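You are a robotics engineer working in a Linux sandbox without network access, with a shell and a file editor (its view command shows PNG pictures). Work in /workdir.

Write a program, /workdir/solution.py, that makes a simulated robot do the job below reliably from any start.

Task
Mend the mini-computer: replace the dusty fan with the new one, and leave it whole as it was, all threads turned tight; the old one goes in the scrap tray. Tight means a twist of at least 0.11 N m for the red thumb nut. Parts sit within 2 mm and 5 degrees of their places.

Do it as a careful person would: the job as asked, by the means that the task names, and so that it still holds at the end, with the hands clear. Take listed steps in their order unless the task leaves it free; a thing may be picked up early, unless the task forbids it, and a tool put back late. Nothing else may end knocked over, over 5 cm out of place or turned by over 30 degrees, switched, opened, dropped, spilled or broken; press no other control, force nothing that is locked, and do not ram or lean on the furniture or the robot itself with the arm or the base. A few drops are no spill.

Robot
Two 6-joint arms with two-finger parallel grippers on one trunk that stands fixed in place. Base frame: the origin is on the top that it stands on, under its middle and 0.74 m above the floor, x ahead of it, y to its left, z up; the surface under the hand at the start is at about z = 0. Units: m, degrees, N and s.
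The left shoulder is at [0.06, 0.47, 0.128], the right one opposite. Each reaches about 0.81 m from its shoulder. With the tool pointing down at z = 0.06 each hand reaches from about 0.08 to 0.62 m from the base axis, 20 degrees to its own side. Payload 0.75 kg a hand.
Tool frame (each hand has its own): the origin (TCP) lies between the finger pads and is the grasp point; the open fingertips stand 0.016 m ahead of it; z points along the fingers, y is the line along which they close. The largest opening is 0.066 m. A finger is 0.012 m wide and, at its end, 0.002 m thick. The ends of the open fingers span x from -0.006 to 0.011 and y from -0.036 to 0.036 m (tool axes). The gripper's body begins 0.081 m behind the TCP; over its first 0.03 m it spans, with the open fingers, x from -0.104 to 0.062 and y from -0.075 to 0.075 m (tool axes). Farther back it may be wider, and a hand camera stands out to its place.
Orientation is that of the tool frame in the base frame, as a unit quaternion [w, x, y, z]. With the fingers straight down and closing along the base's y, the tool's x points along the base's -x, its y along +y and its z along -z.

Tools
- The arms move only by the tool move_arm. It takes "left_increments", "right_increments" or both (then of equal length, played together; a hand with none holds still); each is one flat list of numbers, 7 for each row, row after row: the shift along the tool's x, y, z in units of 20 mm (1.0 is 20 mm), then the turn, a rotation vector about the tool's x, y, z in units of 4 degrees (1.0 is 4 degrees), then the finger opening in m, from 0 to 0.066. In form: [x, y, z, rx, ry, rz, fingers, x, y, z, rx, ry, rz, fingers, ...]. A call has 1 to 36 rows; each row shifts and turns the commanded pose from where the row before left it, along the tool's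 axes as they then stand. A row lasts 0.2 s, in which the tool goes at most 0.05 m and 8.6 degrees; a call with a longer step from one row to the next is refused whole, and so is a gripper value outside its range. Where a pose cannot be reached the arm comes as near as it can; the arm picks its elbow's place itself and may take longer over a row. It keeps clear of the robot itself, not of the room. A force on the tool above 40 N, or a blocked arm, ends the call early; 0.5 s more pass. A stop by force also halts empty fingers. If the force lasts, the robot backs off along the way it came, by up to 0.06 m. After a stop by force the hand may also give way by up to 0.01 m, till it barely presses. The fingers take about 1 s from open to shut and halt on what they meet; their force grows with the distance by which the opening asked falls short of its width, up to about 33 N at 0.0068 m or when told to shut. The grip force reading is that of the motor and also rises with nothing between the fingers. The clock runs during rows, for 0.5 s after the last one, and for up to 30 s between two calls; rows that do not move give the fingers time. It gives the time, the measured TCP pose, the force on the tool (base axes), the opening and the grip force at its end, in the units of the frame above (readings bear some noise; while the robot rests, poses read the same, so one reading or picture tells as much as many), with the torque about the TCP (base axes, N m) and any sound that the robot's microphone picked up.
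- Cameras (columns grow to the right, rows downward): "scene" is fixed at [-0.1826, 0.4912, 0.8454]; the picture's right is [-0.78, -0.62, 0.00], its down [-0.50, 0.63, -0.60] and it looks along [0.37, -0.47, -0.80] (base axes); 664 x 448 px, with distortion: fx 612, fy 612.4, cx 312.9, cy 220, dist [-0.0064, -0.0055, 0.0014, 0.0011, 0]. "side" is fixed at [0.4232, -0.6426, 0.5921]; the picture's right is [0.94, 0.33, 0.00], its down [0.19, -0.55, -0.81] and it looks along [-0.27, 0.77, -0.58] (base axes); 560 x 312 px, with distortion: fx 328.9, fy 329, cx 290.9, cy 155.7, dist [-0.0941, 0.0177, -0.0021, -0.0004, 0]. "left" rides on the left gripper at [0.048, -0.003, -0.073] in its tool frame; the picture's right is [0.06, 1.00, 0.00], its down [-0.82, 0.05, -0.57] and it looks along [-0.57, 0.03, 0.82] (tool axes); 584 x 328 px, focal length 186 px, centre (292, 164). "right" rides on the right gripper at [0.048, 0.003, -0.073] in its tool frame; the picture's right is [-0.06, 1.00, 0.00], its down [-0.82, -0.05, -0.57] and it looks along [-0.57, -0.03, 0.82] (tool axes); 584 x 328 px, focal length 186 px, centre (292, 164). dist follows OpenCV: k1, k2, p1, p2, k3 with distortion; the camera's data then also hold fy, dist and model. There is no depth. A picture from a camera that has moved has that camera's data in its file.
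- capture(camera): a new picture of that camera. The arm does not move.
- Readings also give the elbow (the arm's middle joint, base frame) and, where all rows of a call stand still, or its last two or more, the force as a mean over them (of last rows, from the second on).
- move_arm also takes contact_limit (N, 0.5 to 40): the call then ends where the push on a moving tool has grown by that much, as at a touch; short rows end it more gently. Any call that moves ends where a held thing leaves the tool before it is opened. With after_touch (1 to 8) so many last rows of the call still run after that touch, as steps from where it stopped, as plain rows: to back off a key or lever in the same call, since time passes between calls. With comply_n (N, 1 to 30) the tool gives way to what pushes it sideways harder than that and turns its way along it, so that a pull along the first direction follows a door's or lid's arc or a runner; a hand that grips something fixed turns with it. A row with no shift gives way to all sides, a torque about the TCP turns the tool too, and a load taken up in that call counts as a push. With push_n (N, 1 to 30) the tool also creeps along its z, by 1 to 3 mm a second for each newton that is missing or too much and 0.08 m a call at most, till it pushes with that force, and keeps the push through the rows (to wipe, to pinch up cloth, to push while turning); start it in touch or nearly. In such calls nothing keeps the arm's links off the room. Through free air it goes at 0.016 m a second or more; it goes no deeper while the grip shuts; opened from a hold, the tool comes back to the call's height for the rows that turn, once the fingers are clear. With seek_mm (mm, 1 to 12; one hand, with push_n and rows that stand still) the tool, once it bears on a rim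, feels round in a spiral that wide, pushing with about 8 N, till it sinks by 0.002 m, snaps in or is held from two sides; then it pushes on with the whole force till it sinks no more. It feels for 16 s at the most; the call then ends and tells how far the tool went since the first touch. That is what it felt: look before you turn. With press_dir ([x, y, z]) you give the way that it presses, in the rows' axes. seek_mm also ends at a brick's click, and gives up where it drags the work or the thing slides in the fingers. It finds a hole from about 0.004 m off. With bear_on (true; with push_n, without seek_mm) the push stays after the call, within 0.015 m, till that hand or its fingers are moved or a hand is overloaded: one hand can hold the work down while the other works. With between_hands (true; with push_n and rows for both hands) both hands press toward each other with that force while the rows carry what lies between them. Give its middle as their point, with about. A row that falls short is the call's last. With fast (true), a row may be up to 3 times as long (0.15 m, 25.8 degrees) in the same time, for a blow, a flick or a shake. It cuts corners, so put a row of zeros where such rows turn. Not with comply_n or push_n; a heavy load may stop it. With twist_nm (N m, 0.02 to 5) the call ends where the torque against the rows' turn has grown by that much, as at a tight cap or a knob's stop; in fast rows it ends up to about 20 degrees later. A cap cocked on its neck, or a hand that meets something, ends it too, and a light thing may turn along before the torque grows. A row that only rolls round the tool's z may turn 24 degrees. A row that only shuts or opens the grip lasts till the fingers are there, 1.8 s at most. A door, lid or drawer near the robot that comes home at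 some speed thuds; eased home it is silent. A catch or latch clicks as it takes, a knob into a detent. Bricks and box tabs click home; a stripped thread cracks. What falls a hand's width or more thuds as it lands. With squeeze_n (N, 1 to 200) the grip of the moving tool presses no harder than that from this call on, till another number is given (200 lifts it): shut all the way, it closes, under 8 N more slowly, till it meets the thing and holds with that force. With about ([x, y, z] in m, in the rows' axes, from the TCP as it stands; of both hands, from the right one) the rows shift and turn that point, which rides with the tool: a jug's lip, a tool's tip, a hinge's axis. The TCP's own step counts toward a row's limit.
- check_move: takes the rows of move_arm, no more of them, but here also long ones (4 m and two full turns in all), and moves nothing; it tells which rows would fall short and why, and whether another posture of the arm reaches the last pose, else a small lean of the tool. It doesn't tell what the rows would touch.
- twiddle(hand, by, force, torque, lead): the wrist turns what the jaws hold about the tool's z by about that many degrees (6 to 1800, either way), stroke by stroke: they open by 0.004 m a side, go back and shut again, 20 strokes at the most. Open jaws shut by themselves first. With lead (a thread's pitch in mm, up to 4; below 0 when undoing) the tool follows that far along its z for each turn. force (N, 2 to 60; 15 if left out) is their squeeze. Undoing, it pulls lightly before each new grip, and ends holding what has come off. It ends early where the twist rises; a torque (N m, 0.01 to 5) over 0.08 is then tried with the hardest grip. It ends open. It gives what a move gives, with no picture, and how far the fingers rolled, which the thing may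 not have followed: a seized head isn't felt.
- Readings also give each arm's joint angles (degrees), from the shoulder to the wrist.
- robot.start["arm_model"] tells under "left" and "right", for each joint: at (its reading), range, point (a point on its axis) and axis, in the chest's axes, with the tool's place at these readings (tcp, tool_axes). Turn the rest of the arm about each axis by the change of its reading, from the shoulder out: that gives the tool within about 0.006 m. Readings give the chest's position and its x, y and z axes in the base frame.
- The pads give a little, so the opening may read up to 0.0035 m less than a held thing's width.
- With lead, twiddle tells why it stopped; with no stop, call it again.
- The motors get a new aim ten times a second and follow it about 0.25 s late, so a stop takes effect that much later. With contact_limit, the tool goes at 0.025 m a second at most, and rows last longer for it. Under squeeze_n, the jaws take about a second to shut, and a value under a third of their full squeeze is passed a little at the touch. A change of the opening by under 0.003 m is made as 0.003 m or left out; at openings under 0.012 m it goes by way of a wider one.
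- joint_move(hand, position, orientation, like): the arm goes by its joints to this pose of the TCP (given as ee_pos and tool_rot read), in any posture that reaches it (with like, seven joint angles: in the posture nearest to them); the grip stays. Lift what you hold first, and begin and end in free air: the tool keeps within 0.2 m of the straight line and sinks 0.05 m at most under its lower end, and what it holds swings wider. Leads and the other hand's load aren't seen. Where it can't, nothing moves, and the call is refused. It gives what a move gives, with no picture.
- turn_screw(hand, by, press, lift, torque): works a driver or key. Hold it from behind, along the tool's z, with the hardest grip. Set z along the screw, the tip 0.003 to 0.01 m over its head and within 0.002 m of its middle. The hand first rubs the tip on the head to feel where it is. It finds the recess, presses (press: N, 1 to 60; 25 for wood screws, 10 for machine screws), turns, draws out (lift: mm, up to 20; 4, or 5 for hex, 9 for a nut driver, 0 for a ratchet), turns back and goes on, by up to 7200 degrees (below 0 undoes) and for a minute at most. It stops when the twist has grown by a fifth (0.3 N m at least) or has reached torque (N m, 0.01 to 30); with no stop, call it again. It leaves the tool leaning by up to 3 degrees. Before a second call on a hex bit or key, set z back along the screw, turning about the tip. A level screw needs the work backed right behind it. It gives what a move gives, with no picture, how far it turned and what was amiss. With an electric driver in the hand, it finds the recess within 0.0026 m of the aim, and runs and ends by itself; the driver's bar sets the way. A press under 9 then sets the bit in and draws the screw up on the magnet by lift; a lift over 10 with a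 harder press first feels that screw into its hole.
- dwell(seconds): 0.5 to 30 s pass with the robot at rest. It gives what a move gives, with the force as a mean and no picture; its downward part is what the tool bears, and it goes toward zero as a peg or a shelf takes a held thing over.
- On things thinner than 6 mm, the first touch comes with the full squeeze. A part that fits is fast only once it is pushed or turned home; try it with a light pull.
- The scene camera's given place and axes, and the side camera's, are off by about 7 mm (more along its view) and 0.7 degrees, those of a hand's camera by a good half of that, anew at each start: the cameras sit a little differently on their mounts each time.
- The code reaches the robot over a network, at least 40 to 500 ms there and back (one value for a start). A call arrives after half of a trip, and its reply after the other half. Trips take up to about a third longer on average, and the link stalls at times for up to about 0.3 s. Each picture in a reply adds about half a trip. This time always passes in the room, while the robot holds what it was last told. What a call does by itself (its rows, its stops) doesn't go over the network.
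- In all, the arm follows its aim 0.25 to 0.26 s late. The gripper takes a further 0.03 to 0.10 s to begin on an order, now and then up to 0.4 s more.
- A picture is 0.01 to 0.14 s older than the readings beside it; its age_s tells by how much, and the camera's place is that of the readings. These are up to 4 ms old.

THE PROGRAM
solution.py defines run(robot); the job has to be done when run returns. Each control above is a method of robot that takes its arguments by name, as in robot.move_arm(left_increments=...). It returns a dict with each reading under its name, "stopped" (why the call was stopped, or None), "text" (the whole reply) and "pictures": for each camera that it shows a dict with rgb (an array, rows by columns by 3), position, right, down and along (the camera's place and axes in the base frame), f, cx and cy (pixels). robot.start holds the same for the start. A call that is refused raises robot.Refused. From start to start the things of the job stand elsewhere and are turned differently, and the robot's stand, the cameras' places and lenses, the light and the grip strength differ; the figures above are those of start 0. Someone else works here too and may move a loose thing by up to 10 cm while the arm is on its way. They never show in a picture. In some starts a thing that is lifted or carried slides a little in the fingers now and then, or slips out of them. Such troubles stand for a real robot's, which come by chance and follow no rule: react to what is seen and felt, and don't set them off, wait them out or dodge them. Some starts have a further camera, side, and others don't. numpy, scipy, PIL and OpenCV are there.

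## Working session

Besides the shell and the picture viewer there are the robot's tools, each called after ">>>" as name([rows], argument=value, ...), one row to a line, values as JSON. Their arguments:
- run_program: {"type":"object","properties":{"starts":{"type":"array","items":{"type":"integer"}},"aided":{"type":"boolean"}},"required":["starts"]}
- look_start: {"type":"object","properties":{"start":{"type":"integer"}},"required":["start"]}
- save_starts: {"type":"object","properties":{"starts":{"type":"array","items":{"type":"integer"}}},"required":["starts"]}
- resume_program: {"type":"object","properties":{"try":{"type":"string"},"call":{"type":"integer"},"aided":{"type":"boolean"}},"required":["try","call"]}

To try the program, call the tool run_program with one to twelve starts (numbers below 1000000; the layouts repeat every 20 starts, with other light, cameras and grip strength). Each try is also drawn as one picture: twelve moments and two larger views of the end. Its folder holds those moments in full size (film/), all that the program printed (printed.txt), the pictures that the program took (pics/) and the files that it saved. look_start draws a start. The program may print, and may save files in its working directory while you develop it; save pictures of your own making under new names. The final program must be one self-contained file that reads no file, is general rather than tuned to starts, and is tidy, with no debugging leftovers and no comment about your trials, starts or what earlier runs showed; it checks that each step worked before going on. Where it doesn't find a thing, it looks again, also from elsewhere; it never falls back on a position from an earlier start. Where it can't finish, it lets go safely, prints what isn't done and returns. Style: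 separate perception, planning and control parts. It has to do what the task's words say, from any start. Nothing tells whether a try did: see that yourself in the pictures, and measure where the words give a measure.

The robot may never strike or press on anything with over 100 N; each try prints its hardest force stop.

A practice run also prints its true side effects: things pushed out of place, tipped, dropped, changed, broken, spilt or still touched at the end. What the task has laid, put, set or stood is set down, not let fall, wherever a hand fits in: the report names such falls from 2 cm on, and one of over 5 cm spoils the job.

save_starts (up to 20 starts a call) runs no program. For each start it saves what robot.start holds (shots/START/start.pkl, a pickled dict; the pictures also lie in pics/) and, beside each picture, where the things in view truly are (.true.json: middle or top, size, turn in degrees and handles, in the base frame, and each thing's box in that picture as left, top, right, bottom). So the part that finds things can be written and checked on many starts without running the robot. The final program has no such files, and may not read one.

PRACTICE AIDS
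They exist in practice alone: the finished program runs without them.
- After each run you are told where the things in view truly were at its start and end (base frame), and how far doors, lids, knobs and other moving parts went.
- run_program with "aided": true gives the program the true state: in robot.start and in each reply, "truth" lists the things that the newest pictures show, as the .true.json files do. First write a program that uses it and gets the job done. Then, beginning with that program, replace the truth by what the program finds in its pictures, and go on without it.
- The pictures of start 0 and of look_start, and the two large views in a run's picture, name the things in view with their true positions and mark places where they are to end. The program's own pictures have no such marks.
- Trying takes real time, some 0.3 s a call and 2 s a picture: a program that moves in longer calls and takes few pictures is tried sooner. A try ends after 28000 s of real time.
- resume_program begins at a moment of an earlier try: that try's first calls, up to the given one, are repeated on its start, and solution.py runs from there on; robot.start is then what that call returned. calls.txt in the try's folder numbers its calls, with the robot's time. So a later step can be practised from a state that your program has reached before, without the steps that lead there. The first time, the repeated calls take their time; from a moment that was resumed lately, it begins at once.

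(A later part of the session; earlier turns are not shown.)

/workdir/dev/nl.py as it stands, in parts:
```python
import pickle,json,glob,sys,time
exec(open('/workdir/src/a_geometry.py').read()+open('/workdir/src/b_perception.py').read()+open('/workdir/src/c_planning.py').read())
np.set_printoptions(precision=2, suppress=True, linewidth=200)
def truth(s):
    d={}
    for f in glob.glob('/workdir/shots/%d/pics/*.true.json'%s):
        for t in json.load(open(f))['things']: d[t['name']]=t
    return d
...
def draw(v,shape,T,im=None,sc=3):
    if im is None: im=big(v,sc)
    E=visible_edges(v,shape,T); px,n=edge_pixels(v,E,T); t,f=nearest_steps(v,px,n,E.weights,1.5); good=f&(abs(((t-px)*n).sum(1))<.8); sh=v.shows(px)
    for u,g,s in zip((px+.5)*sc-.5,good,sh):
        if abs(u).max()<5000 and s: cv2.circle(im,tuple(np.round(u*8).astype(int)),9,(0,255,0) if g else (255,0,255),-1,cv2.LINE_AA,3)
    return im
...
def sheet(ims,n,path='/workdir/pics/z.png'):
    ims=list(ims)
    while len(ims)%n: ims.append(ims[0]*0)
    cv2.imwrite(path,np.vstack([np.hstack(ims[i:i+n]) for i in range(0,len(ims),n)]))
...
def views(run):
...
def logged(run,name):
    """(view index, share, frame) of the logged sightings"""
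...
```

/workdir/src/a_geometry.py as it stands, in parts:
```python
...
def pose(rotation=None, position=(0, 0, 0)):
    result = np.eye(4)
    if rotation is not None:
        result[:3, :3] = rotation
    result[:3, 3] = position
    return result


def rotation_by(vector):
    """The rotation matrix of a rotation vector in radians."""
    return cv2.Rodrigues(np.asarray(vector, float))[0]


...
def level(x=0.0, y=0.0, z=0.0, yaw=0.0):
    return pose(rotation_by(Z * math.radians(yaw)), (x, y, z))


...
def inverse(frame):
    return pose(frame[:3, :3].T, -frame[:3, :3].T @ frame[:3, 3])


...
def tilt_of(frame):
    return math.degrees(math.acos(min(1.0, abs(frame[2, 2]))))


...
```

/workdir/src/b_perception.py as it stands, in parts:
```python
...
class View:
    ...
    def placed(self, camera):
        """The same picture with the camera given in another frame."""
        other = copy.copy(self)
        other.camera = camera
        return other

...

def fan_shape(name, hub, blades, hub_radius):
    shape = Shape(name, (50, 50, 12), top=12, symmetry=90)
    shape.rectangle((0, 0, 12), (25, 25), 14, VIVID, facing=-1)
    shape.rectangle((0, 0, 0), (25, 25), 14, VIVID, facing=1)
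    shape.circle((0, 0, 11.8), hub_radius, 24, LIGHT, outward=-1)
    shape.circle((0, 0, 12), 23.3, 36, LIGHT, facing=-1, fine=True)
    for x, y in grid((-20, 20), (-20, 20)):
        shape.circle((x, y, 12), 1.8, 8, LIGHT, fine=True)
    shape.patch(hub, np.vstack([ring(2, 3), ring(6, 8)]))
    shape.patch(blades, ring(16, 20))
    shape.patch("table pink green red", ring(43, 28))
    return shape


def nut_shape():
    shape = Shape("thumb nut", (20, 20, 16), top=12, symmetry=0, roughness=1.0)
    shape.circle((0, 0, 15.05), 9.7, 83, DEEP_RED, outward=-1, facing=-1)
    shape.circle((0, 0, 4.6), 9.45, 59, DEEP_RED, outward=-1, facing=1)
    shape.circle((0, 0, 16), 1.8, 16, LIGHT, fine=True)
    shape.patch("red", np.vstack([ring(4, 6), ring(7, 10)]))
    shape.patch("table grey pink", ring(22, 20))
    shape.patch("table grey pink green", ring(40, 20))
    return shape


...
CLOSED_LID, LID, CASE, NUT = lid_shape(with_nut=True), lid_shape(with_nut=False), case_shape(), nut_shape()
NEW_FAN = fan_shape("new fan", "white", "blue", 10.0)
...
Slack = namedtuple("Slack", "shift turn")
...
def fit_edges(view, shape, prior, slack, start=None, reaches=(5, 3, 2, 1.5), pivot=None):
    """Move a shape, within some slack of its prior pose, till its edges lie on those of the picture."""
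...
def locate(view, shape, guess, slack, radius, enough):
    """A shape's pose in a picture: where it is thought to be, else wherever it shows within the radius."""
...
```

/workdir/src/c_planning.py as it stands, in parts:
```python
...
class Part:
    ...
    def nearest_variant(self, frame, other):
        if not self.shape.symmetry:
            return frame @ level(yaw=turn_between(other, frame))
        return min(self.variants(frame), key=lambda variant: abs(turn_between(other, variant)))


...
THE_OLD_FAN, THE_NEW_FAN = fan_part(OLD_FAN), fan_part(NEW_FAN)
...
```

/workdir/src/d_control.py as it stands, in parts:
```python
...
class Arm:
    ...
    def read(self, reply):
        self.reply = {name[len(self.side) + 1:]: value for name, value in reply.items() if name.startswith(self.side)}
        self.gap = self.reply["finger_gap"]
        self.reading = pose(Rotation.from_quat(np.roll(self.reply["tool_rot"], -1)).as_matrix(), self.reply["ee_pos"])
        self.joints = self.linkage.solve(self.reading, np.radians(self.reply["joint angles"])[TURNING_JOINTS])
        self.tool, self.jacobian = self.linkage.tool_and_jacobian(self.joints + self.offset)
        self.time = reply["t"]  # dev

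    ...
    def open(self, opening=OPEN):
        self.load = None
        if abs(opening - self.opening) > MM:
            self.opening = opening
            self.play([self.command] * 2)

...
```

View /workdir/pics/z.png

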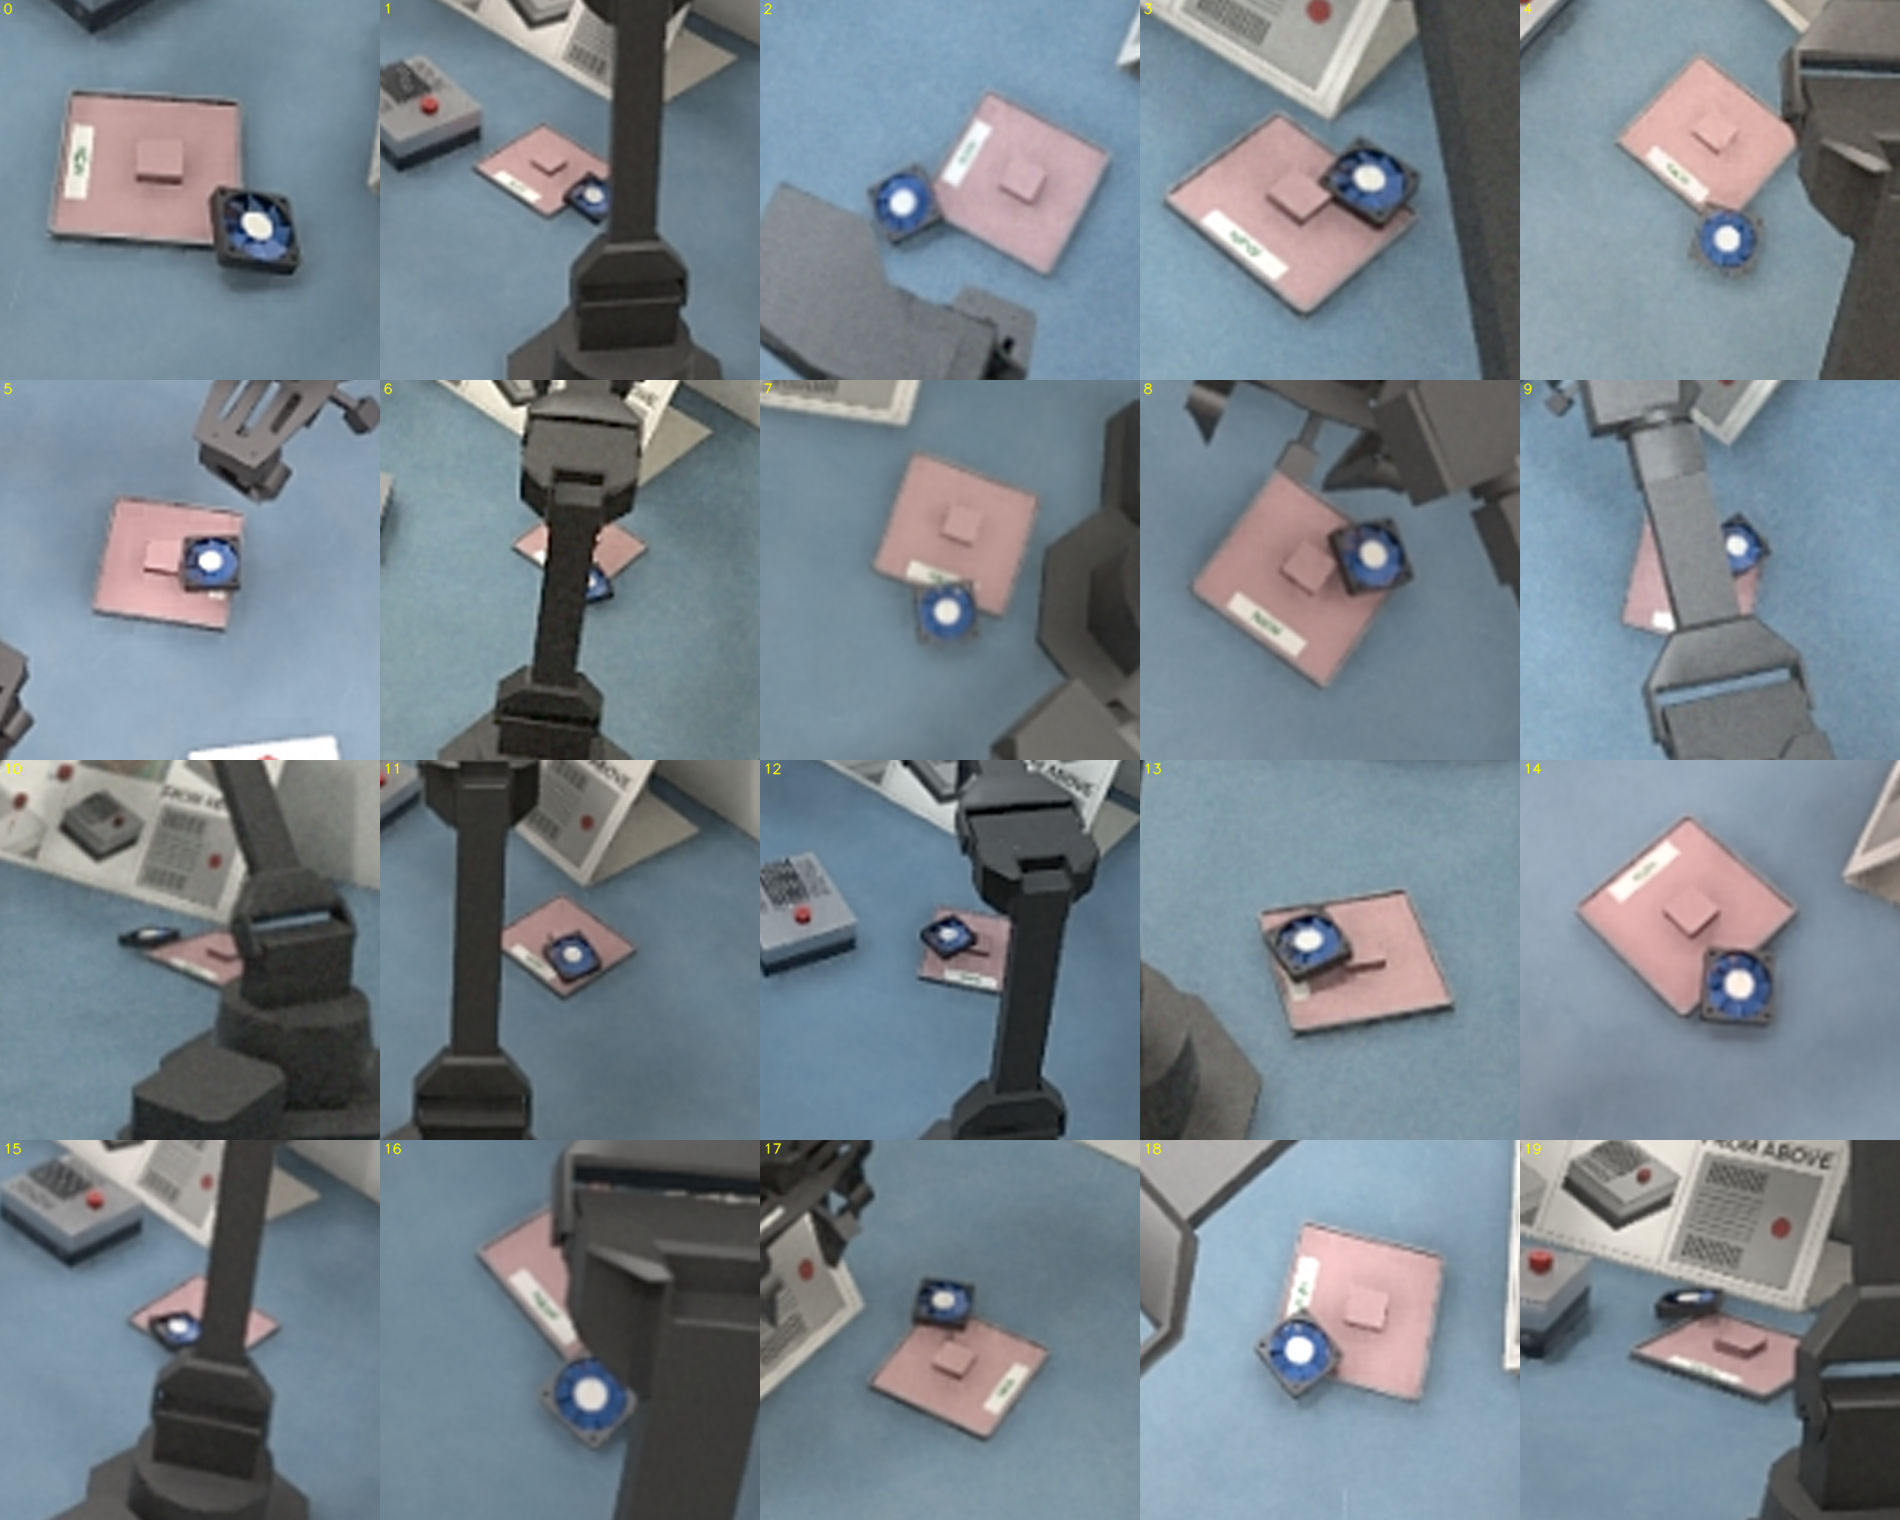

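```bash
cd /workdir; grep -B7 "SETBACK the new" runs/024_start13/out.txt runs/024_start17/out.txt | cut -d/ -f2- | cut -c1-170; cat > dev/t40.py <<'E'
exec(open('/workdir/dev/nl.py').read())
ims=[]
V=views('024_start8'); L={i:T for i,s,T in logged('024_start8','lid')}
for i in (44,45):
    print(V[i].truth['finned lid']); ims.append(cv2.resize(draw(V[i],LID,L[44]),None,fx=.55,fy=.55,interpolation=cv2.INTER_AREA))
import re
for run in ('024_start13','024_start17'):
    V=views(run); T=open('/workdir/runs/%s/out.txt'%run).read()
    for m in re.finditer(r'v(\d+)\n\d+ \d+ sits new fan.*\n.*SETBACK',T):
        i=int(m[1]); v=V[i]; print(run,i,v.truth['new fan'],v.truth['mini-computer'])
        c={j:F for j,s,F in logged(run,'computer')}[i]
        ims.append(cv2.resize(draw(v,NEW_FAN,c@THE_NEW_FAN.seat),None,fx=.55,fy=.55,interpolation=cv2.INTER_AREA))
sheet(ims,2)
E
python3 dev/t40.py; sed -n '/=== tighten_nut/,$p' runs/024_start5/out.txt | grep -v wring | cut -c1-150 | head -90
```

```text
024_start13/out.txt-209 379 sink [221.04  42.77  43.39] to 39.31 lean 0.33 [1.2, 8.9, 10.9]
024_start13/out.txt-210 380 sink [221.03  42.77  43.37] to 39.31 lean 0.66 [-3.6, -8.9, 8.5]
024_start13/out.txt-211 381 sink [221.13  42.87  43.07] to 39.31 lean 1.04 [-6.3, -13.3, 11.2]
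024_start13/out.txt-211 381 placed <-15.9 -0.7 22.8 y-179.9 t-2.5,0.8>
024_start13/out.txt-215 388 r go 2 [221.13  42.97  72.87] err [-0.81 -2.02 -2.19  1.36 -0.38 -0.06] cj [ 0.05 -0.52 -0.69 -0.12  0.36  0.13]
024_start13/out.txt-216 388 see computer 0.90 172 <222.2 27.0 -0.1 y-87.7 t-0.2,-0.1> v39
024_start13/out.txt-216 388 sits new fan <-0.9 1.8 1.1 y-1.3 t2.9,7.5>
024_start13/out.txt:216 388 SETBACK the new fan does not sit properly
--
024_start17/out.txt-187 342 sink [204.11  46.58  44.95] to 39.47 lean 0.50 [-2.0, -7.6, 5.4]
024_start17/out.txt-188 343 sink [204.21  47.67  44.42] to 39.47 lean 0.72 [-3.9, -16.6, 5.1]
024_start17/out.txt-189 344 sink [204.29  47.77  44.19] to 39.47 lean 1.18 [-3.8, -14.8, 9.0]
024_start17/out.txt-189 344 placed <-16.5 -0.3 23.7 y-179.9 t0.8,-0.5>
024_start17/out.txt-194 352 r go 3 [204.29  47.77  74.39] err [-0.22 -1.9  -3.48  1.07 -0.54  0.34] cj [ 0.   -0.85  0.37  0.17 -0.62 -0.11]
024_start17/out.txt-195 352 see computer 0.90 101 <190.8 37.1 0.1 y-143.4 t0.1,0.2> v39
024_start17/out.txt-195 352 sits new fan <-0.9 1.1 0.5 y1.0 t3.9,5.0>
024_start17/out.txt:195 352 SETBACK the new fan does not sit properly
--
024_start17/out.txt-271 478 sink [203.85  50.    45.93] to 40.54 lean 0.23 [-0.9, 1.0, 10.1]
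024_start17/out.txt-272 479 sink [203.95  50.1   45.53] to 40.54 lean 0.61 [-1.1, -4.3, 13.2]
024_start17/out.txt-273 480 sink [203.93  49.68  44.72] to 40.54 lean 1.04 [-2.0, -6.9, 15.9]
024_start17/out.txt-273 480 placed <-16.5 0.1 23.2 y179.7 t0.6,-1.5>
024_start17/out.txt-276 486 r go 1 [203.51  49.67  74.87] err [-0.13 -0.16  2.34  1.35 -0.35 -0.  ] cj [ 0.01 -0.22 -1.17 -0.06  0.58  0.12]
024_start17/out.txt-277 486 see computer 0.88 116 <190.2 39.4 0.2 y-143.4 t0.3,0.1> v56
024_start17/out.txt-277 486 sits new fan <0.8 -1.1 -2.7 y-0.6 t-5.6,4.0>
024_start17/out.txt:277 486 SETBACK the new fan does not sit properly
{'name': 'finned lid', 'centre': [0.183, -0.173, 0.019], 'size': [0.13, 0.116, 0.037], 'yaw': -106.0, 'tilt': 0, 'foot_top_z': [0.0, 0.037]}
{'name': 'finned lid', 'centre': [0.184, -0.237, 0.019], 'size': [0.13, 0.116, 0.037], 'yaw': -103.0, 'tilt': 0, 'foot_top_z': [0.0, 0.037]}
024_start13 39 {'name': 'new fan', 'centre': [0.223, 0.037, 0.029], 'size': [0.05, 0.05, 0.012], 'yaw': 95.0, 'tilt': 0, 'foot_top_z': [0.023, 0.035]} {'name': 'mini-computer', 'centre': [0.225, 0.021, 0.029], 'size': [0.13, 0.116, 0.058], 'yaw': -84.0, 'tilt': 0, 'foot_top_z': [0.0, 0.058]}
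024_start17 39 {'name': 'new fan', 'centre': [0.202, 0.052, 0.029], 'size': [0.05, 0.05, 0.012], 'yaw': -144.0, 'tilt': 0, 'foot_top_z': [0.023, 0.035]} {'name': 'mini-computer', 'centre': [0.189, 0.042, 0.029], 'size': [0.13, 0.116, 0.058], 'yaw': -144.0, 'tilt': 0, 'foot_top_z': [0.0, 0.058]}
024_start17 56 {'name': 'new fan', 'centre': [0.202, 0.052, 0.029], 'size': [0.05, 0.05, 0.012], 'yaw': -144.0, 'tilt': 0, 'foot_top_z': [0.023, 0.035]} {'name': 'mini-computer', 'centre': [0.189, 0.042, 0.029], 'size': [0.13, 0.116, 0.058], 'yaw': -144.0, 'tilt': 0, 'foot_top_z': [0.0, 0.058]}
306 577 === tighten_nut
317 589 see lid 1.00 146 <202.5 -74.3 27.2 y-54.2 t0.1,-0.1> v71
317 589 nut 1.00 <40.0 -0.2 53.6 y-0.0 t-0.1,0.0>
318 591 r go 1 [ 225.72 -106.92   75.08] err [-0.09 -0.29 -0.47  0.11 -0.05 -0.5 ] cj [-0.14 -0.81 -0.55  0.07  0.43 -0.23]
320 594 shut 19.10 18.70 [ 226.43 -106.29   75.51]
321 598 stroke to 159.73 19.10
324 603 see lid 0.99 142 <202.4 -75.2 27.0 y-54.5 t-0.0,-0.2> v72
324 603 nut 0.99 <40.0 -0.1 53.0 y-0.0 t-0.0,-0.0>
330 613 r go 5 [ 225.47 -107.8    74.55] err [-1.01 -0.97  0.27  0.07  0.25 -0.02] cj [-0.23 -0.83 -0.68 -0.08  0.51  0.4 ]
332 616 shut 18.60 19.30 [ 226.5  -107.11   74.1 ]
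333 620 stroke to 160.46 18.60
336 625 see lid 0.99 138 <202.5 -75.3 27.0 y-54.7 t0.1,-0.1> v73
336 625 nut 1.00 <40.0 -0.1 52.4 y-0.0 t-0.0,-0.0>
338 628 shut 18.90 18.70 [ 224.54 -109.09   73.22]
339 634 stroke to 159.78 18.90
342 639 see lid 0.96 131 <202.5 -76.5 26.8 y-55.6 t0.0,-0.2> v74
342 639 nut 0.99 <40.0 -0.1 51.7 y-0.0 t-0.1,-0.0>
348 648 r go 5 [ 224.85 -109.6    73.22] err [-0.68  0.54  0.57 -0.05  0.21  0.19] cj [-0.26 -1.97 -0.13  0.54  0.11 -0.33]
350 650 shut 19.10 18.40 [ 224.71 -109.31   72.53]
351 654 stroke to 160.16 19.00
354 659 see lid 1.00 140 <201.4 -77.1 27.1 y-56.1 t-0.0,0.1> v75
354 659 nut 1.00 <40.0 -0.1 51.1 y0.0 t0.0,-0.0>
356 663 shut 18.60 18.80 [ 224.25 -109.95   72.93]
357 668 stroke to 160.21 18.60
360 672 see lid 1.00 140 <201.6 -77.7 27.0 y-56.6 t0.0,-0.0> v76
360 672 nut 1.00 <40.0 -0.2 50.5 y0.0 t-0.1,-0.1>
362 675 shut 18.90 19.10 [ 224.43 -110.36   72.55]
363 681 stroke to 159.91 13.30
366 686 see lid 1.00 149 <202.1 -81.8 26.7 y-59.7 t0.0,-0.0> v77
366 686 nut 1.00 <39.9 -0.1 50.3 y-0.0 t-0.1,0.0>
366 686 SETBACK the computer has moved
366 686 === setback366
369 692 r go 1 [ 232.82 -114.96  130.  ] err [ 1.14  0.32  1.26 -0.24 -0.1  -0.25] cj [-0.33 -1.96 -1.3   0.33  0.76 -0.05]
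370 698 r go 1 [ 222.24 -116.36  124.  ] err [-0.87 -0.9   3.36  0.53 -0.07 -0.65] cj [ 0.   -0.3  -0.53  0.1   0.7   0.76]
372 700 see lid 1.00 190 <199.9 -77.2 27.0 y-58.7 t-0.1,-0.1> v78
373 702 r go 1 [ 220.48 -111.32  114.  ] err [ 0.4   0.33 -1.78 -0.51  0.07 -0.08] cj [ 0.04 -0.38 -0.23  0.18  0.26  0.93]
374 702 see lid 0.98 188 <199.0 -77.6 27.1 y-58.4 t-0.0,0.1> v79
375 704 r go 1 [ 220.08 -111.7    96.  ] err [ 0.18 -0.44  1.96 -0.07 -0.01  0.35] cj [ 0.01 -0.27 -0.4   0.06  0.66  0.56]
387 716 see lid 0.98 138 <199.9 -77.7 26.9 y-58.7 t0.0,-0.1> v80
387 716 nut 1.00 <40.0 -0.2 49.9 y0.0 t-0.0,-0.0>
388 718 r go 1 [ 220.5  -111.9    71.38] err [ 0.27 -0.12 -0.5   0.2  -0.21 -0.26] cj [-0.32 -0.39 -0.13  0.06  0.23  0.27]
390 720 shut 19.00 19.20 [ 220.22 -111.88   71.59]
391 724 t: 723.6 | right joints allow a turn about the tool's z of: [200.0, -150.0] | stopped in row 7 (right hand): the held thing left the tool; the
392 724 SETBACK the right arm stopped short: stopped in row 7 (right hand): the held thing left the tool; the commanded pose is now the measured one
392 724 === setback392
395 730 r go 1 [ 224.38 -117.71  130.  ] err [-1.97  0.23 -0.98  0.27 -0.06  0.72] cj [-0.08 -2.19 -0.79  0.12  0.21 -0.22]
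396 733 r go 1 [ 220.5 -111.9  124. ] err [ 0.28  2.21 -1.53 -0.58  0.04  0.23] cj [ 0.21 -0.34  0.06 -0.09 -0.11  0.6 ]
398 735 see lid 1.00 186 <199.7 -67.8 27.2 y-56.3 t-0.0,-0.0> v81
399 737 r go 1 [ 221.84 -101.14  114.  ] err [ 0.59  0.6  -1.13 -0.11 -0.09  0.32] cj [ 0.23 -0.14 -0.91 -0.08 -0.17  0.35]
400 737 see lid 1.00 191 <199.0 -68.2 26.9 y-56.0 t-0.1,0.0> v82
401 739 r go 1 [ 221.45 -101.21   96.  ] err [ 0.36  0.42  1.35 -0.02  0.03  0.1 ] cj [ 0.2  -0.13 -0.24 -0.06  0.14  0.22]
413 751 see lid 1.00 144 <199.6 -68.1 27.0 y-56.3 t0.0,0.1> v83
413 751 nut 1.00 <40.0 -0.2 49.9 y-0.0 t-0.0,-0.0>
414 753 r go 1 [ 221.85 -101.32   71.44] err [-0.16 -0.03 -0.9   0.37 -0.06 -0.36] cj [-0.11 -0.28  0.18  0.02 -0.49  0.06]
416 756 shut 18.70 19.80 [ 222.02 -100.89   72.44]
417 758 t: 758.2 | right joints allow a turn about the tool's z of: [210.0, -130.0] | stopped in row 6 (right hand): the held thing left the tool; the
418 759 SETBACK the right arm stopped short: stopped in row 6 (right hand): the held thing left the tool; the commanded pose is now the measured one
418 759 === setback418
421 764 r go 1 [ 228.59 -105.31  130.  ] err [-0.65 -0.44 -0.8   0.05 -0.02  0.32] cj [-0.05 -2.31 -0.59  0.02 -0.06 -0.19]
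422 767 r go 1 [ 221.85 -101.32  124.  ] err [ 0.96 -0.71 -0.25 -0.51  0.31 -0.31] cj [-0.01 -0.31  0.24  0.11 -0.24  0.29]
424 770 see lid 1.00 192 <198.1 -59.4 27.4 y-54.5 t0.1,0.0> v84
425 772 r go 1 [221.33 -92.3  114.  ] err [-0.92  1.81  0.73  0.05 -0.02  0.15] cj [ 0.21 -0.13 -0.96  0.03 -0.09  0.35]
426 772 see lid 0.98 183 <197.6 -60.4 26.6 y-54.1 t-0.1,0.0> v85
427 774 r go 1 [221.07 -92.7   96.  ] err [ 0.65  0.6   1.4   0.21 -0.09  0.27] cj [ 0.16 -0.22  0.09  0.02 -0.07  0.03]
439 786 see lid 0.99 139 <198.0 -60.2 27.1 y-54.3 t0.1,-0.0> v86
439 786 nut 1.00 <40.0 -0.2 49.9 y0.0 t-0.1,-0.0>
441 789 r go 2 [221.22 -92.95  71.41] err [-0.02 -0.2  -0.11  0.13  0.33 -0.03] cj [-0.23 -0.24  0.34 -0.01 -0.44  0.02]
443 792 shut 18.70 19.40 [221.63 -92.42  71.56]
444 794 t: 794.0 | right joints allow a turn about the tool's z of: [280.0, -70.0] | stopped in row 4 (right hand): the torque grew by the amount aske
445 795 stroke to -105.01 15.20
448 798 see lid 0.99 146 <197.0 -60.7 26.9 y-55.7 t-0.1,-0.0> v87
448 798 nut 1.00 <40.0 -0.0 50.2 y-0.0 t0.0,-0.1>
448 798 SETBACK the computer has moved
448 798 === setback448
451 804 r go 1 [231.61 -99.09 130.  ] err [-1.71 -1.57 -3.4  -0.58  0.39  0.17] cj [-0.14 -2.1  -0.59  0.19  0.05 -0.35]
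452 810 r go 1 [219.48 -93.63 124.  ] err [ 1.74  1.23  3.34 -0.42  0.04 -0.57] cj [ 0.07 -0.39 -0.15  0.05  0.15  0.54]
454 812 see lid 0.99 196 <196.3 -60.2 27.0 y-55.7 t0.1,0.1> v88
455 814 r go 1 [218.94 -93.31 114.  ] err [-0.02  0.97  0.28  0.39  0.05  0.47] cj [ 0.03 -0.31 -0.55  0.2  -0.17 -0.03]
456 814 see lid 0.99 187 <196.3 -60.6 27.0 y-55.2 t-0.1,-0.0> v89
457 816 r go 1 [219.12 -93.34  96.  ] err [-0.92 -1.46 -1.94 -0.11  0.15 -0.12] cj [-0.15 -0.38  0.35  0.15 -0.44 -0.27]
469 827 see lid 0.99 151 <196.5 -60.5 26.9 y-55.4 t-0.0,0.1> v90
469 827 nut 1.00 <40.0 -0.2 50.0 y-0.0 t-0.0,0.0>
470 830 r go 1 [219.35 -93.36  71.47] err [ 0.14  0.28 -0.43 -0.21 -0.1   0.07] cj [ 0.11 -0.2   0.17  0.01 -0.29  0.07]
472 832 shut 18.90 19.10 [219.32 -93.72  71.82]
473 834 t: 833.5 | right joints allow a turn about the tool's z of: [320.0, -30.0] | stopped in row 3 (right hand): the torque grew by the amount aske
474 834 stroke to -145.00 17.60
477 837 see lid 0.98 139 <196.0 -62.3 27.1 y-57.3 t0.1,0.0> v91
477 837 nut 1.00 <40.0 -0.2 50.1 y0.0 t-0.0,-0.0>
478 839 r go 1 [217.63 -96.14  71.57] err [ 0.24 -0.14  0.57 -0.12  0.3  -0.35] cj [-0.04 -2.02 -0.07  0.41  0.44  0.15]
480 841 shut 19.10 19.30 [217.21 -96.81  71.1 ]
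```

View /workdir/pics/z.png

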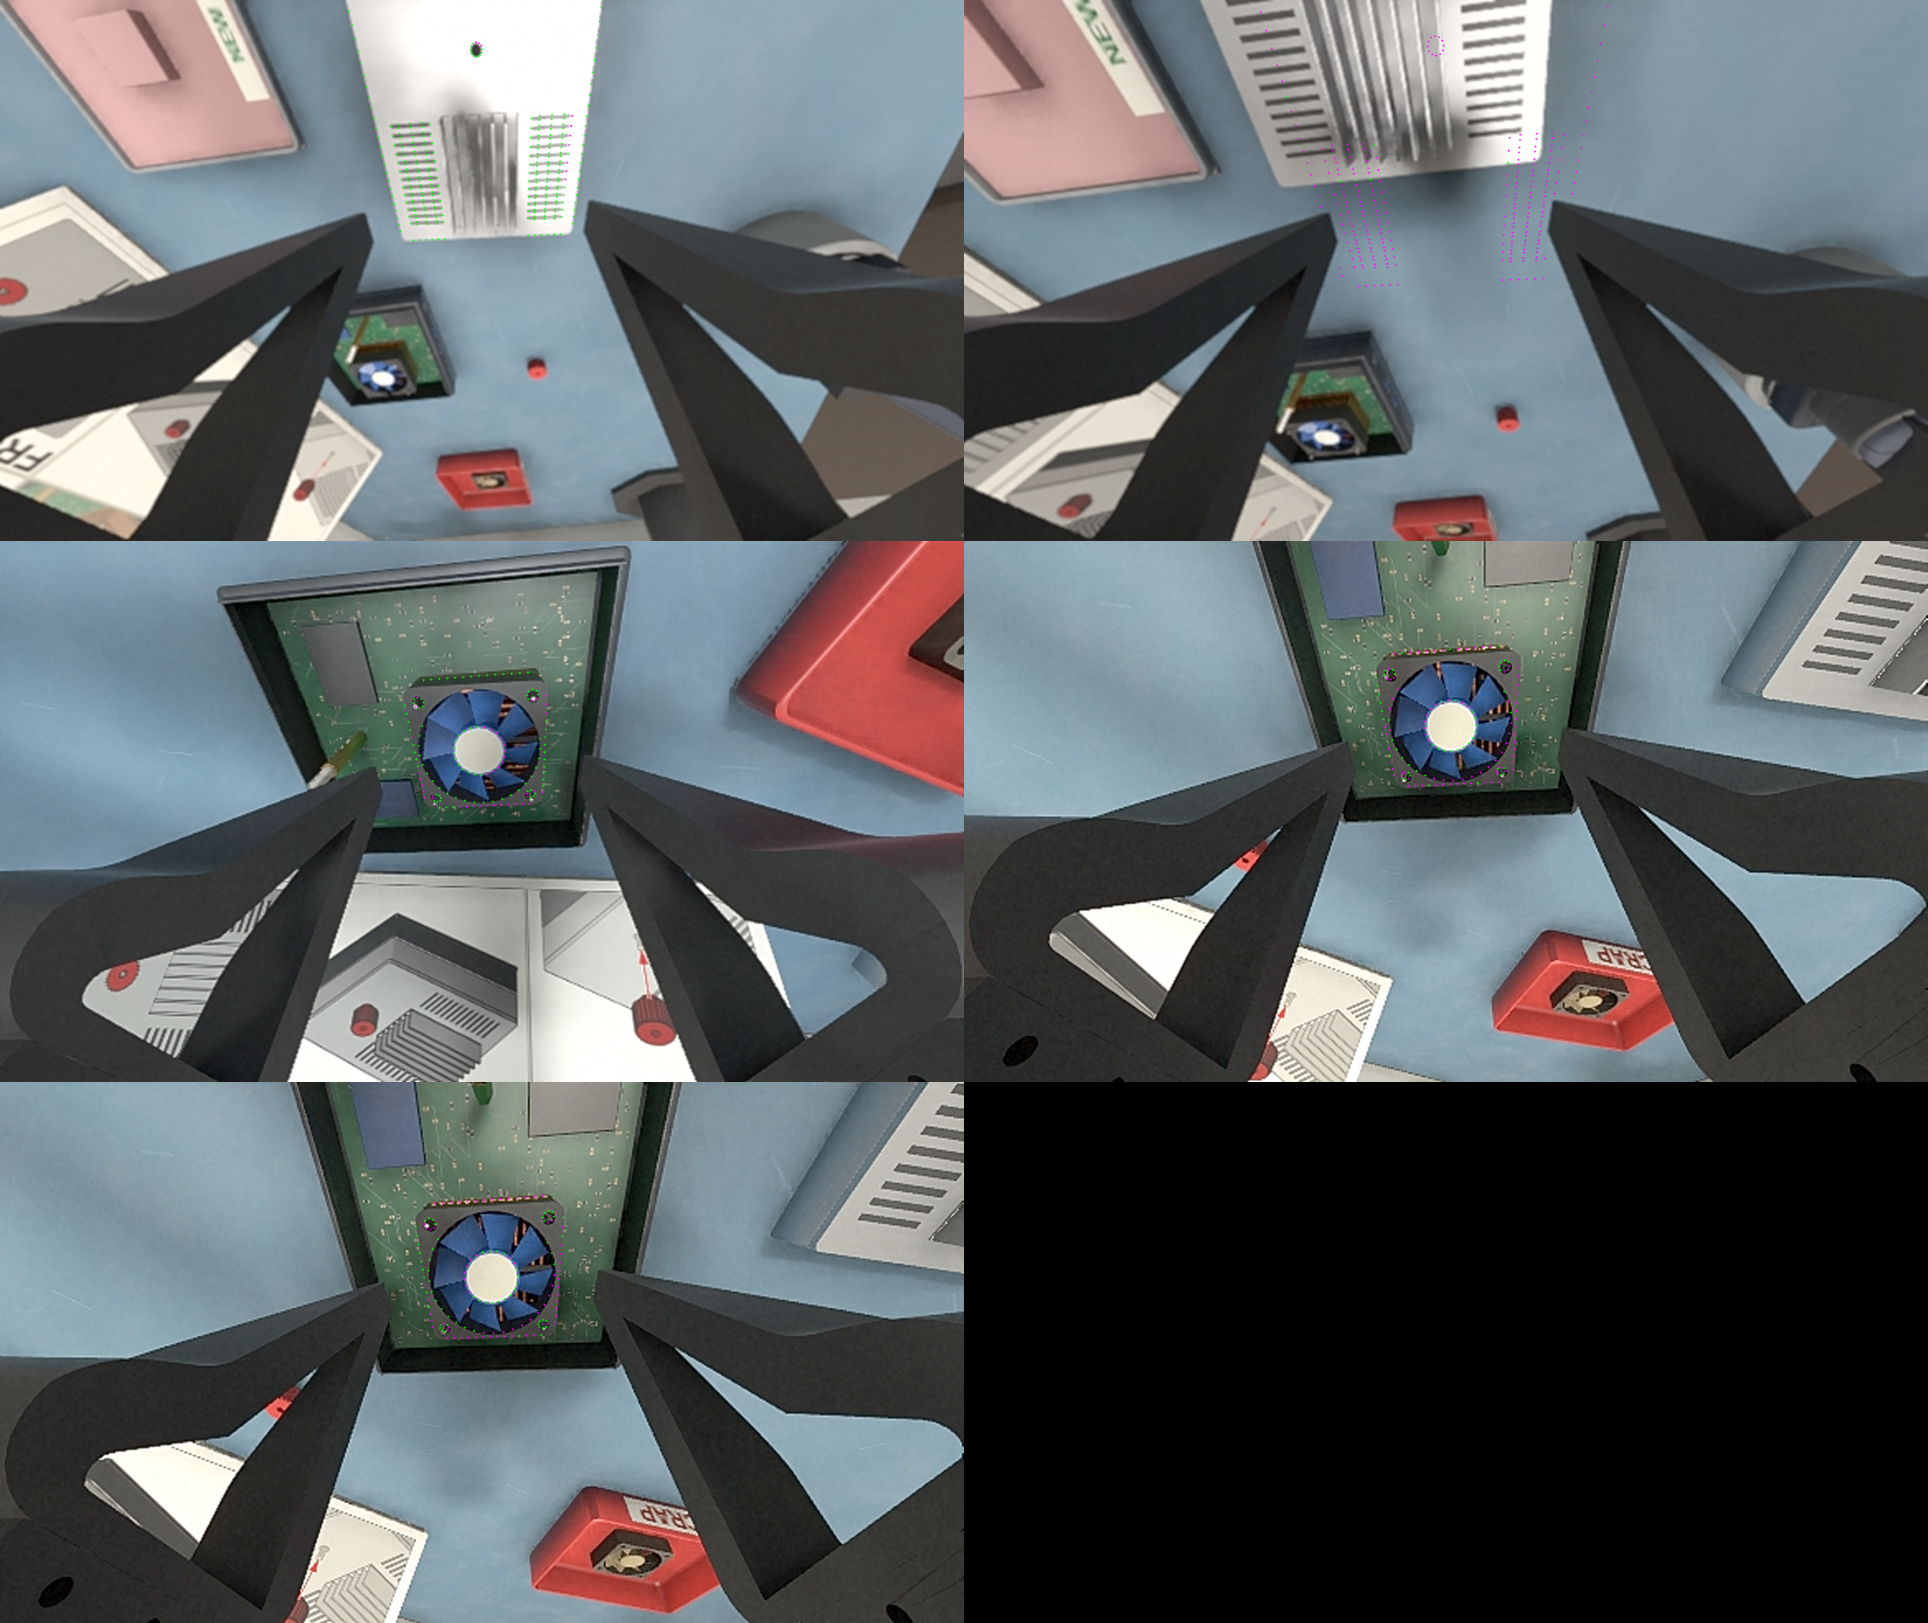

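```bash
cd /workdir; python3 - <<'E'
import glob,re
for d in sorted(glob.glob('runs/024_*')):
    T=open(d+'/out.txt').read()
    if '=== tighten_nut' not in T: continue
    out=[];w=[]
    for l in T.split('=== tighten_nut')[1].splitlines():
        p=l.split()
        if len(p)<3: continue
        if p[2]=='wring': w.append('%d'%(100*float(p[3]))); continue
        if w: out.append('['+' '.join(w)+']'); w=[]
        if p[2]=='nut': out.append('h'+p[6])
        if p[2]=='shut': out.append('F%.0f'%float(p[4]))
        if p[2]=='stroke': out.append('>%.0f/%s'%(float(p[4])+160,p[5]))
        if p[2]=='SETBACK': out.append('SB')
    print(d[-7:],out[0],' '.join(out[10:]))
E
cat > dev/t41.py <<'E'
exec(open('/workdir/dev/nl.py').read())
import os
D=[]
for run in sorted(os.listdir('/workdir/runs')):
    if run[:3] not in('023','024'): continue
    V=views(run)
    for i,s,c in logged(run,'computer'):
        v=V[i]; t=v.truth.get('new fan')
        if t and abs(t['centre'][2]-.029)<.001 and t['tilt']==0 and not v.load: D.append((run,i,v.placed(inverse(c)@v.camera)))
print(len(D))
src=open('/workdir/src/b_perception.py').read(); f=src[src.index('def fan_shape'):src.index('def nut_shape')]
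for W,hub in (((.3,.55,.15,1),10),((.15,.27,.08,1.5),10),((.15,.27,.08,1.5),10.3),((.05,.1,.03,1.5),10.3),((.3,.55,.15,2),10.3)):
    VIVID=np.array(W); exec(f); S=fan_shape('n','white','blue',hub); R=[]
    for run,i,v in D:
        a=locate(v,S,THE_NEW_FAN.seat,Slack(.015,(5,5,10)),0,.7); e=inverse(THE_NEW_FAN.nearest_variant(THE_NEW_FAN.seat,a.frame))@a.frame
        b=fit_edges(v,S,THE_NEW_FAN.seat,Slack(.001,1))
        R.append((a.share,b.share,e[2,3]*1e3,tilt_of(e)))
    R=np.array(R); print(W,hub,'mean',R.mean(0),'sd',R.std(0),'min',R.min(0),'max',R.max(0))
E
python3 dev/t41.py
```

```text
start10 [4 3 4 1 4 7 2 3] h52.5 F19 >320/19.10 h51.8 F19 >320/18.60 h51.2 F19 >290/18.60 h50.8 F20 [10 8 16 9 20 10 13 -6] h50.7 F25 [18 11 13 23 31 24 17 11]
start12 [1 3 -1 -1 4 -1 -1 1] h52.0 F18 >319/18.50 h51.4 F20 >320/19.00 h50.6 F19 >320/18.50 h50.2 F19 >51/18.50 h50.2 F20 [7 0 8 28 18 6 17 12]
start13 [-1 2 3 0 -1 -3 -1 2] h51.6 F19 >320/18.80 h51.0 F19 >320/19.00 h50.3 F19 >278/16.40 h49.9 F19 [23 23 19 15 15 25 22 16]
start14 [-6 2 2 -1 -2 0 1 -1] h51.6 F19 >319/18.90 h51.1 F19 >319/19.00 h50.5 F20 >296/18.90 h50.0 F20 [4 15 16 21 19 1 9 13]
start16 [2 4 5 0 3 5 6 3] h52.4 F19 >320/18.70 h51.7 F19 >320/19.00 h51.1 F19 >312/18.70 h50.6 F19 [6 16 25 19 4 10 15 16]
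start17 [-2 -2 2 2 2 3 0 0] h52.3 F19 >319/18.50 h51.7 F19 >320/19.00 h51.1 F19 >274/16.80 h50.6 F20 [11 21 14 15 10 10 17 16]
start18 [3 2 0 5 0 2 5 1] h52.1 F19 >320/18.60 h51.3 F19 >320/19.20 h50.7 F19 >273/18.60 h50.2 F19 [17 24 24 22 15 9 13 26]
start19 [3 7 6 0 7 6 3 2] h51.7 F19 >319/19.20 h51.1 F19 >320/18.60 h50.5 F19 >319/18.80 h50.1 F18 >6/18.60 h51.6 F19 >15/18.60 h50.0 F19 [6 5 12 24 19 9 16 10] h50.1 F25 [15 11 15 19 26 27 15 16]
_start5 [-4 1 0 -2 -1 1 0 1] h51.7 F18 >320/19.00 h51.1 F19 >320/18.60 h50.5 F19 >320/13.30 h50.3 SB [5 4 1 -1 1 0 0 -1] h49.9 F19 SB [0 0 2 3 0 5 1 -1] h49.9 F20 SB [2 4 2 0 3 0 2 6] h49.9 F19 >55/15.20 h50.2 SB [1 0 0 1 2 1 -3 2] h50.0 F19 >15/17.60 h50.1 F19 [14 15 19 15 14 8 20 0]
_start8 [2 0 -1 3 -1 -1 2 2] h51.8 F19 >320/19.00 h51.1 F19 >320/18.60 h50.5 F19 >320/19.40 h50.0 F20 >13/18.60 h50.0 F20 [14 11 15 23 21 12 8 13]
71
(0.3, 0.55, 0.15, 1) 10 mean [ 0.74  0.74 -0.26  1.11] sd [0.07 0.06 0.65 1.38] min [ 0.5   0.56 -2.72  0.04] max [0.86 0.86 1.13 8.09]
(0.15, 0.27, 0.08, 1.5) 10 mean [ 0.77  0.78 -0.29  1.08] sd [0.07 0.05 0.7  1.1 ] min [ 0.53  0.59 -2.66  0.18] max [0.9  0.9  0.92 6.48]
(0.15, 0.27, 0.08, 1.5) 10.3 mean [ 0.71  0.71 -0.25  1.35] sd [0.07 0.07 0.91 1.21] min [ 0.51  0.52 -3.11  0.11] max [0.87 0.83 2.19 7.85]
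(0.05, 0.1, 0.03, 1.5) 10.3 mean [ 0.75  0.74 -0.16  1.19] sd [0.06 0.06 0.81 0.72] min [ 0.58  0.55 -3.23  0.11] max [0.87 0.87 1.07 3.1 ]
(0.3, 0.55, 0.15, 2) 10.3 mean [ 0.71  0.71 -0.31  1.55] sd [0.08 0.07 0.93 1.71] min [ 0.48  0.55 -3.24  0.15] max [0.85 0.82 2.96 8.92]
```

```bash
cd /workdir; cat > dev/t42.py <<'E'
exec(open('/workdir/dev/t41.py').read().split('for W,hub')[0])
for W,hub in (((.3,.55,.15,1),10),((.15,.27,.08,1.5),9.8),((.1,.18,.05,1.5),10)):
    VIVID=np.array(W); exec(f); S=fan_shape('n','white','blue',hub); print(W,hub)
    for name,T in (('seat',level()),('z-12',level(z=-.012)),('z-5',level(z=-.005)),('tiltx',pose(rotation_by(X*.22),(0,0,-.006))),('tilty',pose(rotation_by(Y*.22),(0,0,-.006))),('tilty-',pose(rotation_by(Y*-.22),(0,0,-.006))),('x4',level(x=.004)),('zx',level(x=.004,z=-.012)),('zx-',level(x=-.004,z=-.012))):
        R=[]
        for run,i,v in D:
            b=fit_edges(v,S,THE_NEW_FAN.seat@T,Slack(.0003,.3),reaches=(2,1.5)); e=inverse(THE_NEW_FAN.seat@T)@b.frame
            R.append((b.share,abs(e[:3,3]).max()*1e3))
        R=np.array(R); print('  ',name,'mean',R.mean(0),'min',R.min(0),'max',R.max(0))
E
python3 dev/t42.py
```

```text
71
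(0.3, 0.55, 0.15, 1) 10
   seat mean [0.74 0.39] min [0.56 0.07] max [0.86 0.72]
   z-12 mean [0.17 0.15] min [0.09 0.02] max [0.29 0.54]
   z-5 mean [0.29 0.3 ] min [0.11 0.03] max [0.71 0.85]
   tiltx mean [0.21 0.21] min [0.09 0.02] max [0.36 0.55]
   tilty mean [0.17 0.2 ] min [0.07 0.03] max [0.28 0.39]
   tilty- mean [0.25 0.22] min [0.09 0.06] max [0.44 0.45]
   x4 mean [0.23 0.24] min [0.15 0.03] max [0.33 0.53]
   zx mean [0.2  0.15] min [0.08 0.02] max [0.31 0.64]
   zx- mean [0.22 0.17] min [0.05 0.02] max [0.39 0.38]
(0.15, 0.27, 0.08, 1.5) 9.8
   seat mean [0.79 0.39] min [0.53 0.09] max [0.9 0.7]
   z-12 mean [0.15 0.15] min [0.07 0.03] max [0.29 0.54]
   z-5 mean [0.27 0.3 ] min [0.11 0.04] max [0.73 0.89]
   tiltx mean [0.2  0.22] min [0.07 0.03] max [0.34 0.53]
   tilty mean [0.16 0.18] min [0.08 0.03] max [0.25 0.39]
   tilty- mean [0.23 0.23] min [0.09 0.02] max [0.41 0.45]
   x4 mean [0.25 0.25] min [0.14 0.05] max [0.33 0.54]
   zx mean [0.17 0.16] min [0.07 0.01] max [0.27 0.72]
   zx- mean [0.2  0.17] min [0.05 0.  ] max [0.38 0.59]
(0.1, 0.18, 0.05, 1.5) 10
   seat mean [0.78 0.38] min [0.53 0.08] max [0.93 0.71]
   z-12 mean [0.14 0.14] min [0.07 0.03] max [0.27 0.48]
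   z-5 mean [0.27 0.28] min [0.07 0.03] max [0.79 0.94]
   tiltx mean [0.2  0.23] min [0.06 0.03] max [0.34 0.53]
   tilty mean [0.15 0.19] min [0.07 0.03] max [0.26 0.38]
   tilty- mean [0.24 0.22] min [0.07 0.05] max [0.4  0.44]
   x4 mean [0.24 0.25] min [0.13 0.03] max [0.35 0.62]
   zx mean [0.16 0.15] min [0.05 0.01] max [0.26 0.65]
   zx- mean [0.2  0.19] min [0.06 0.03] max [0.39 0.51]
```

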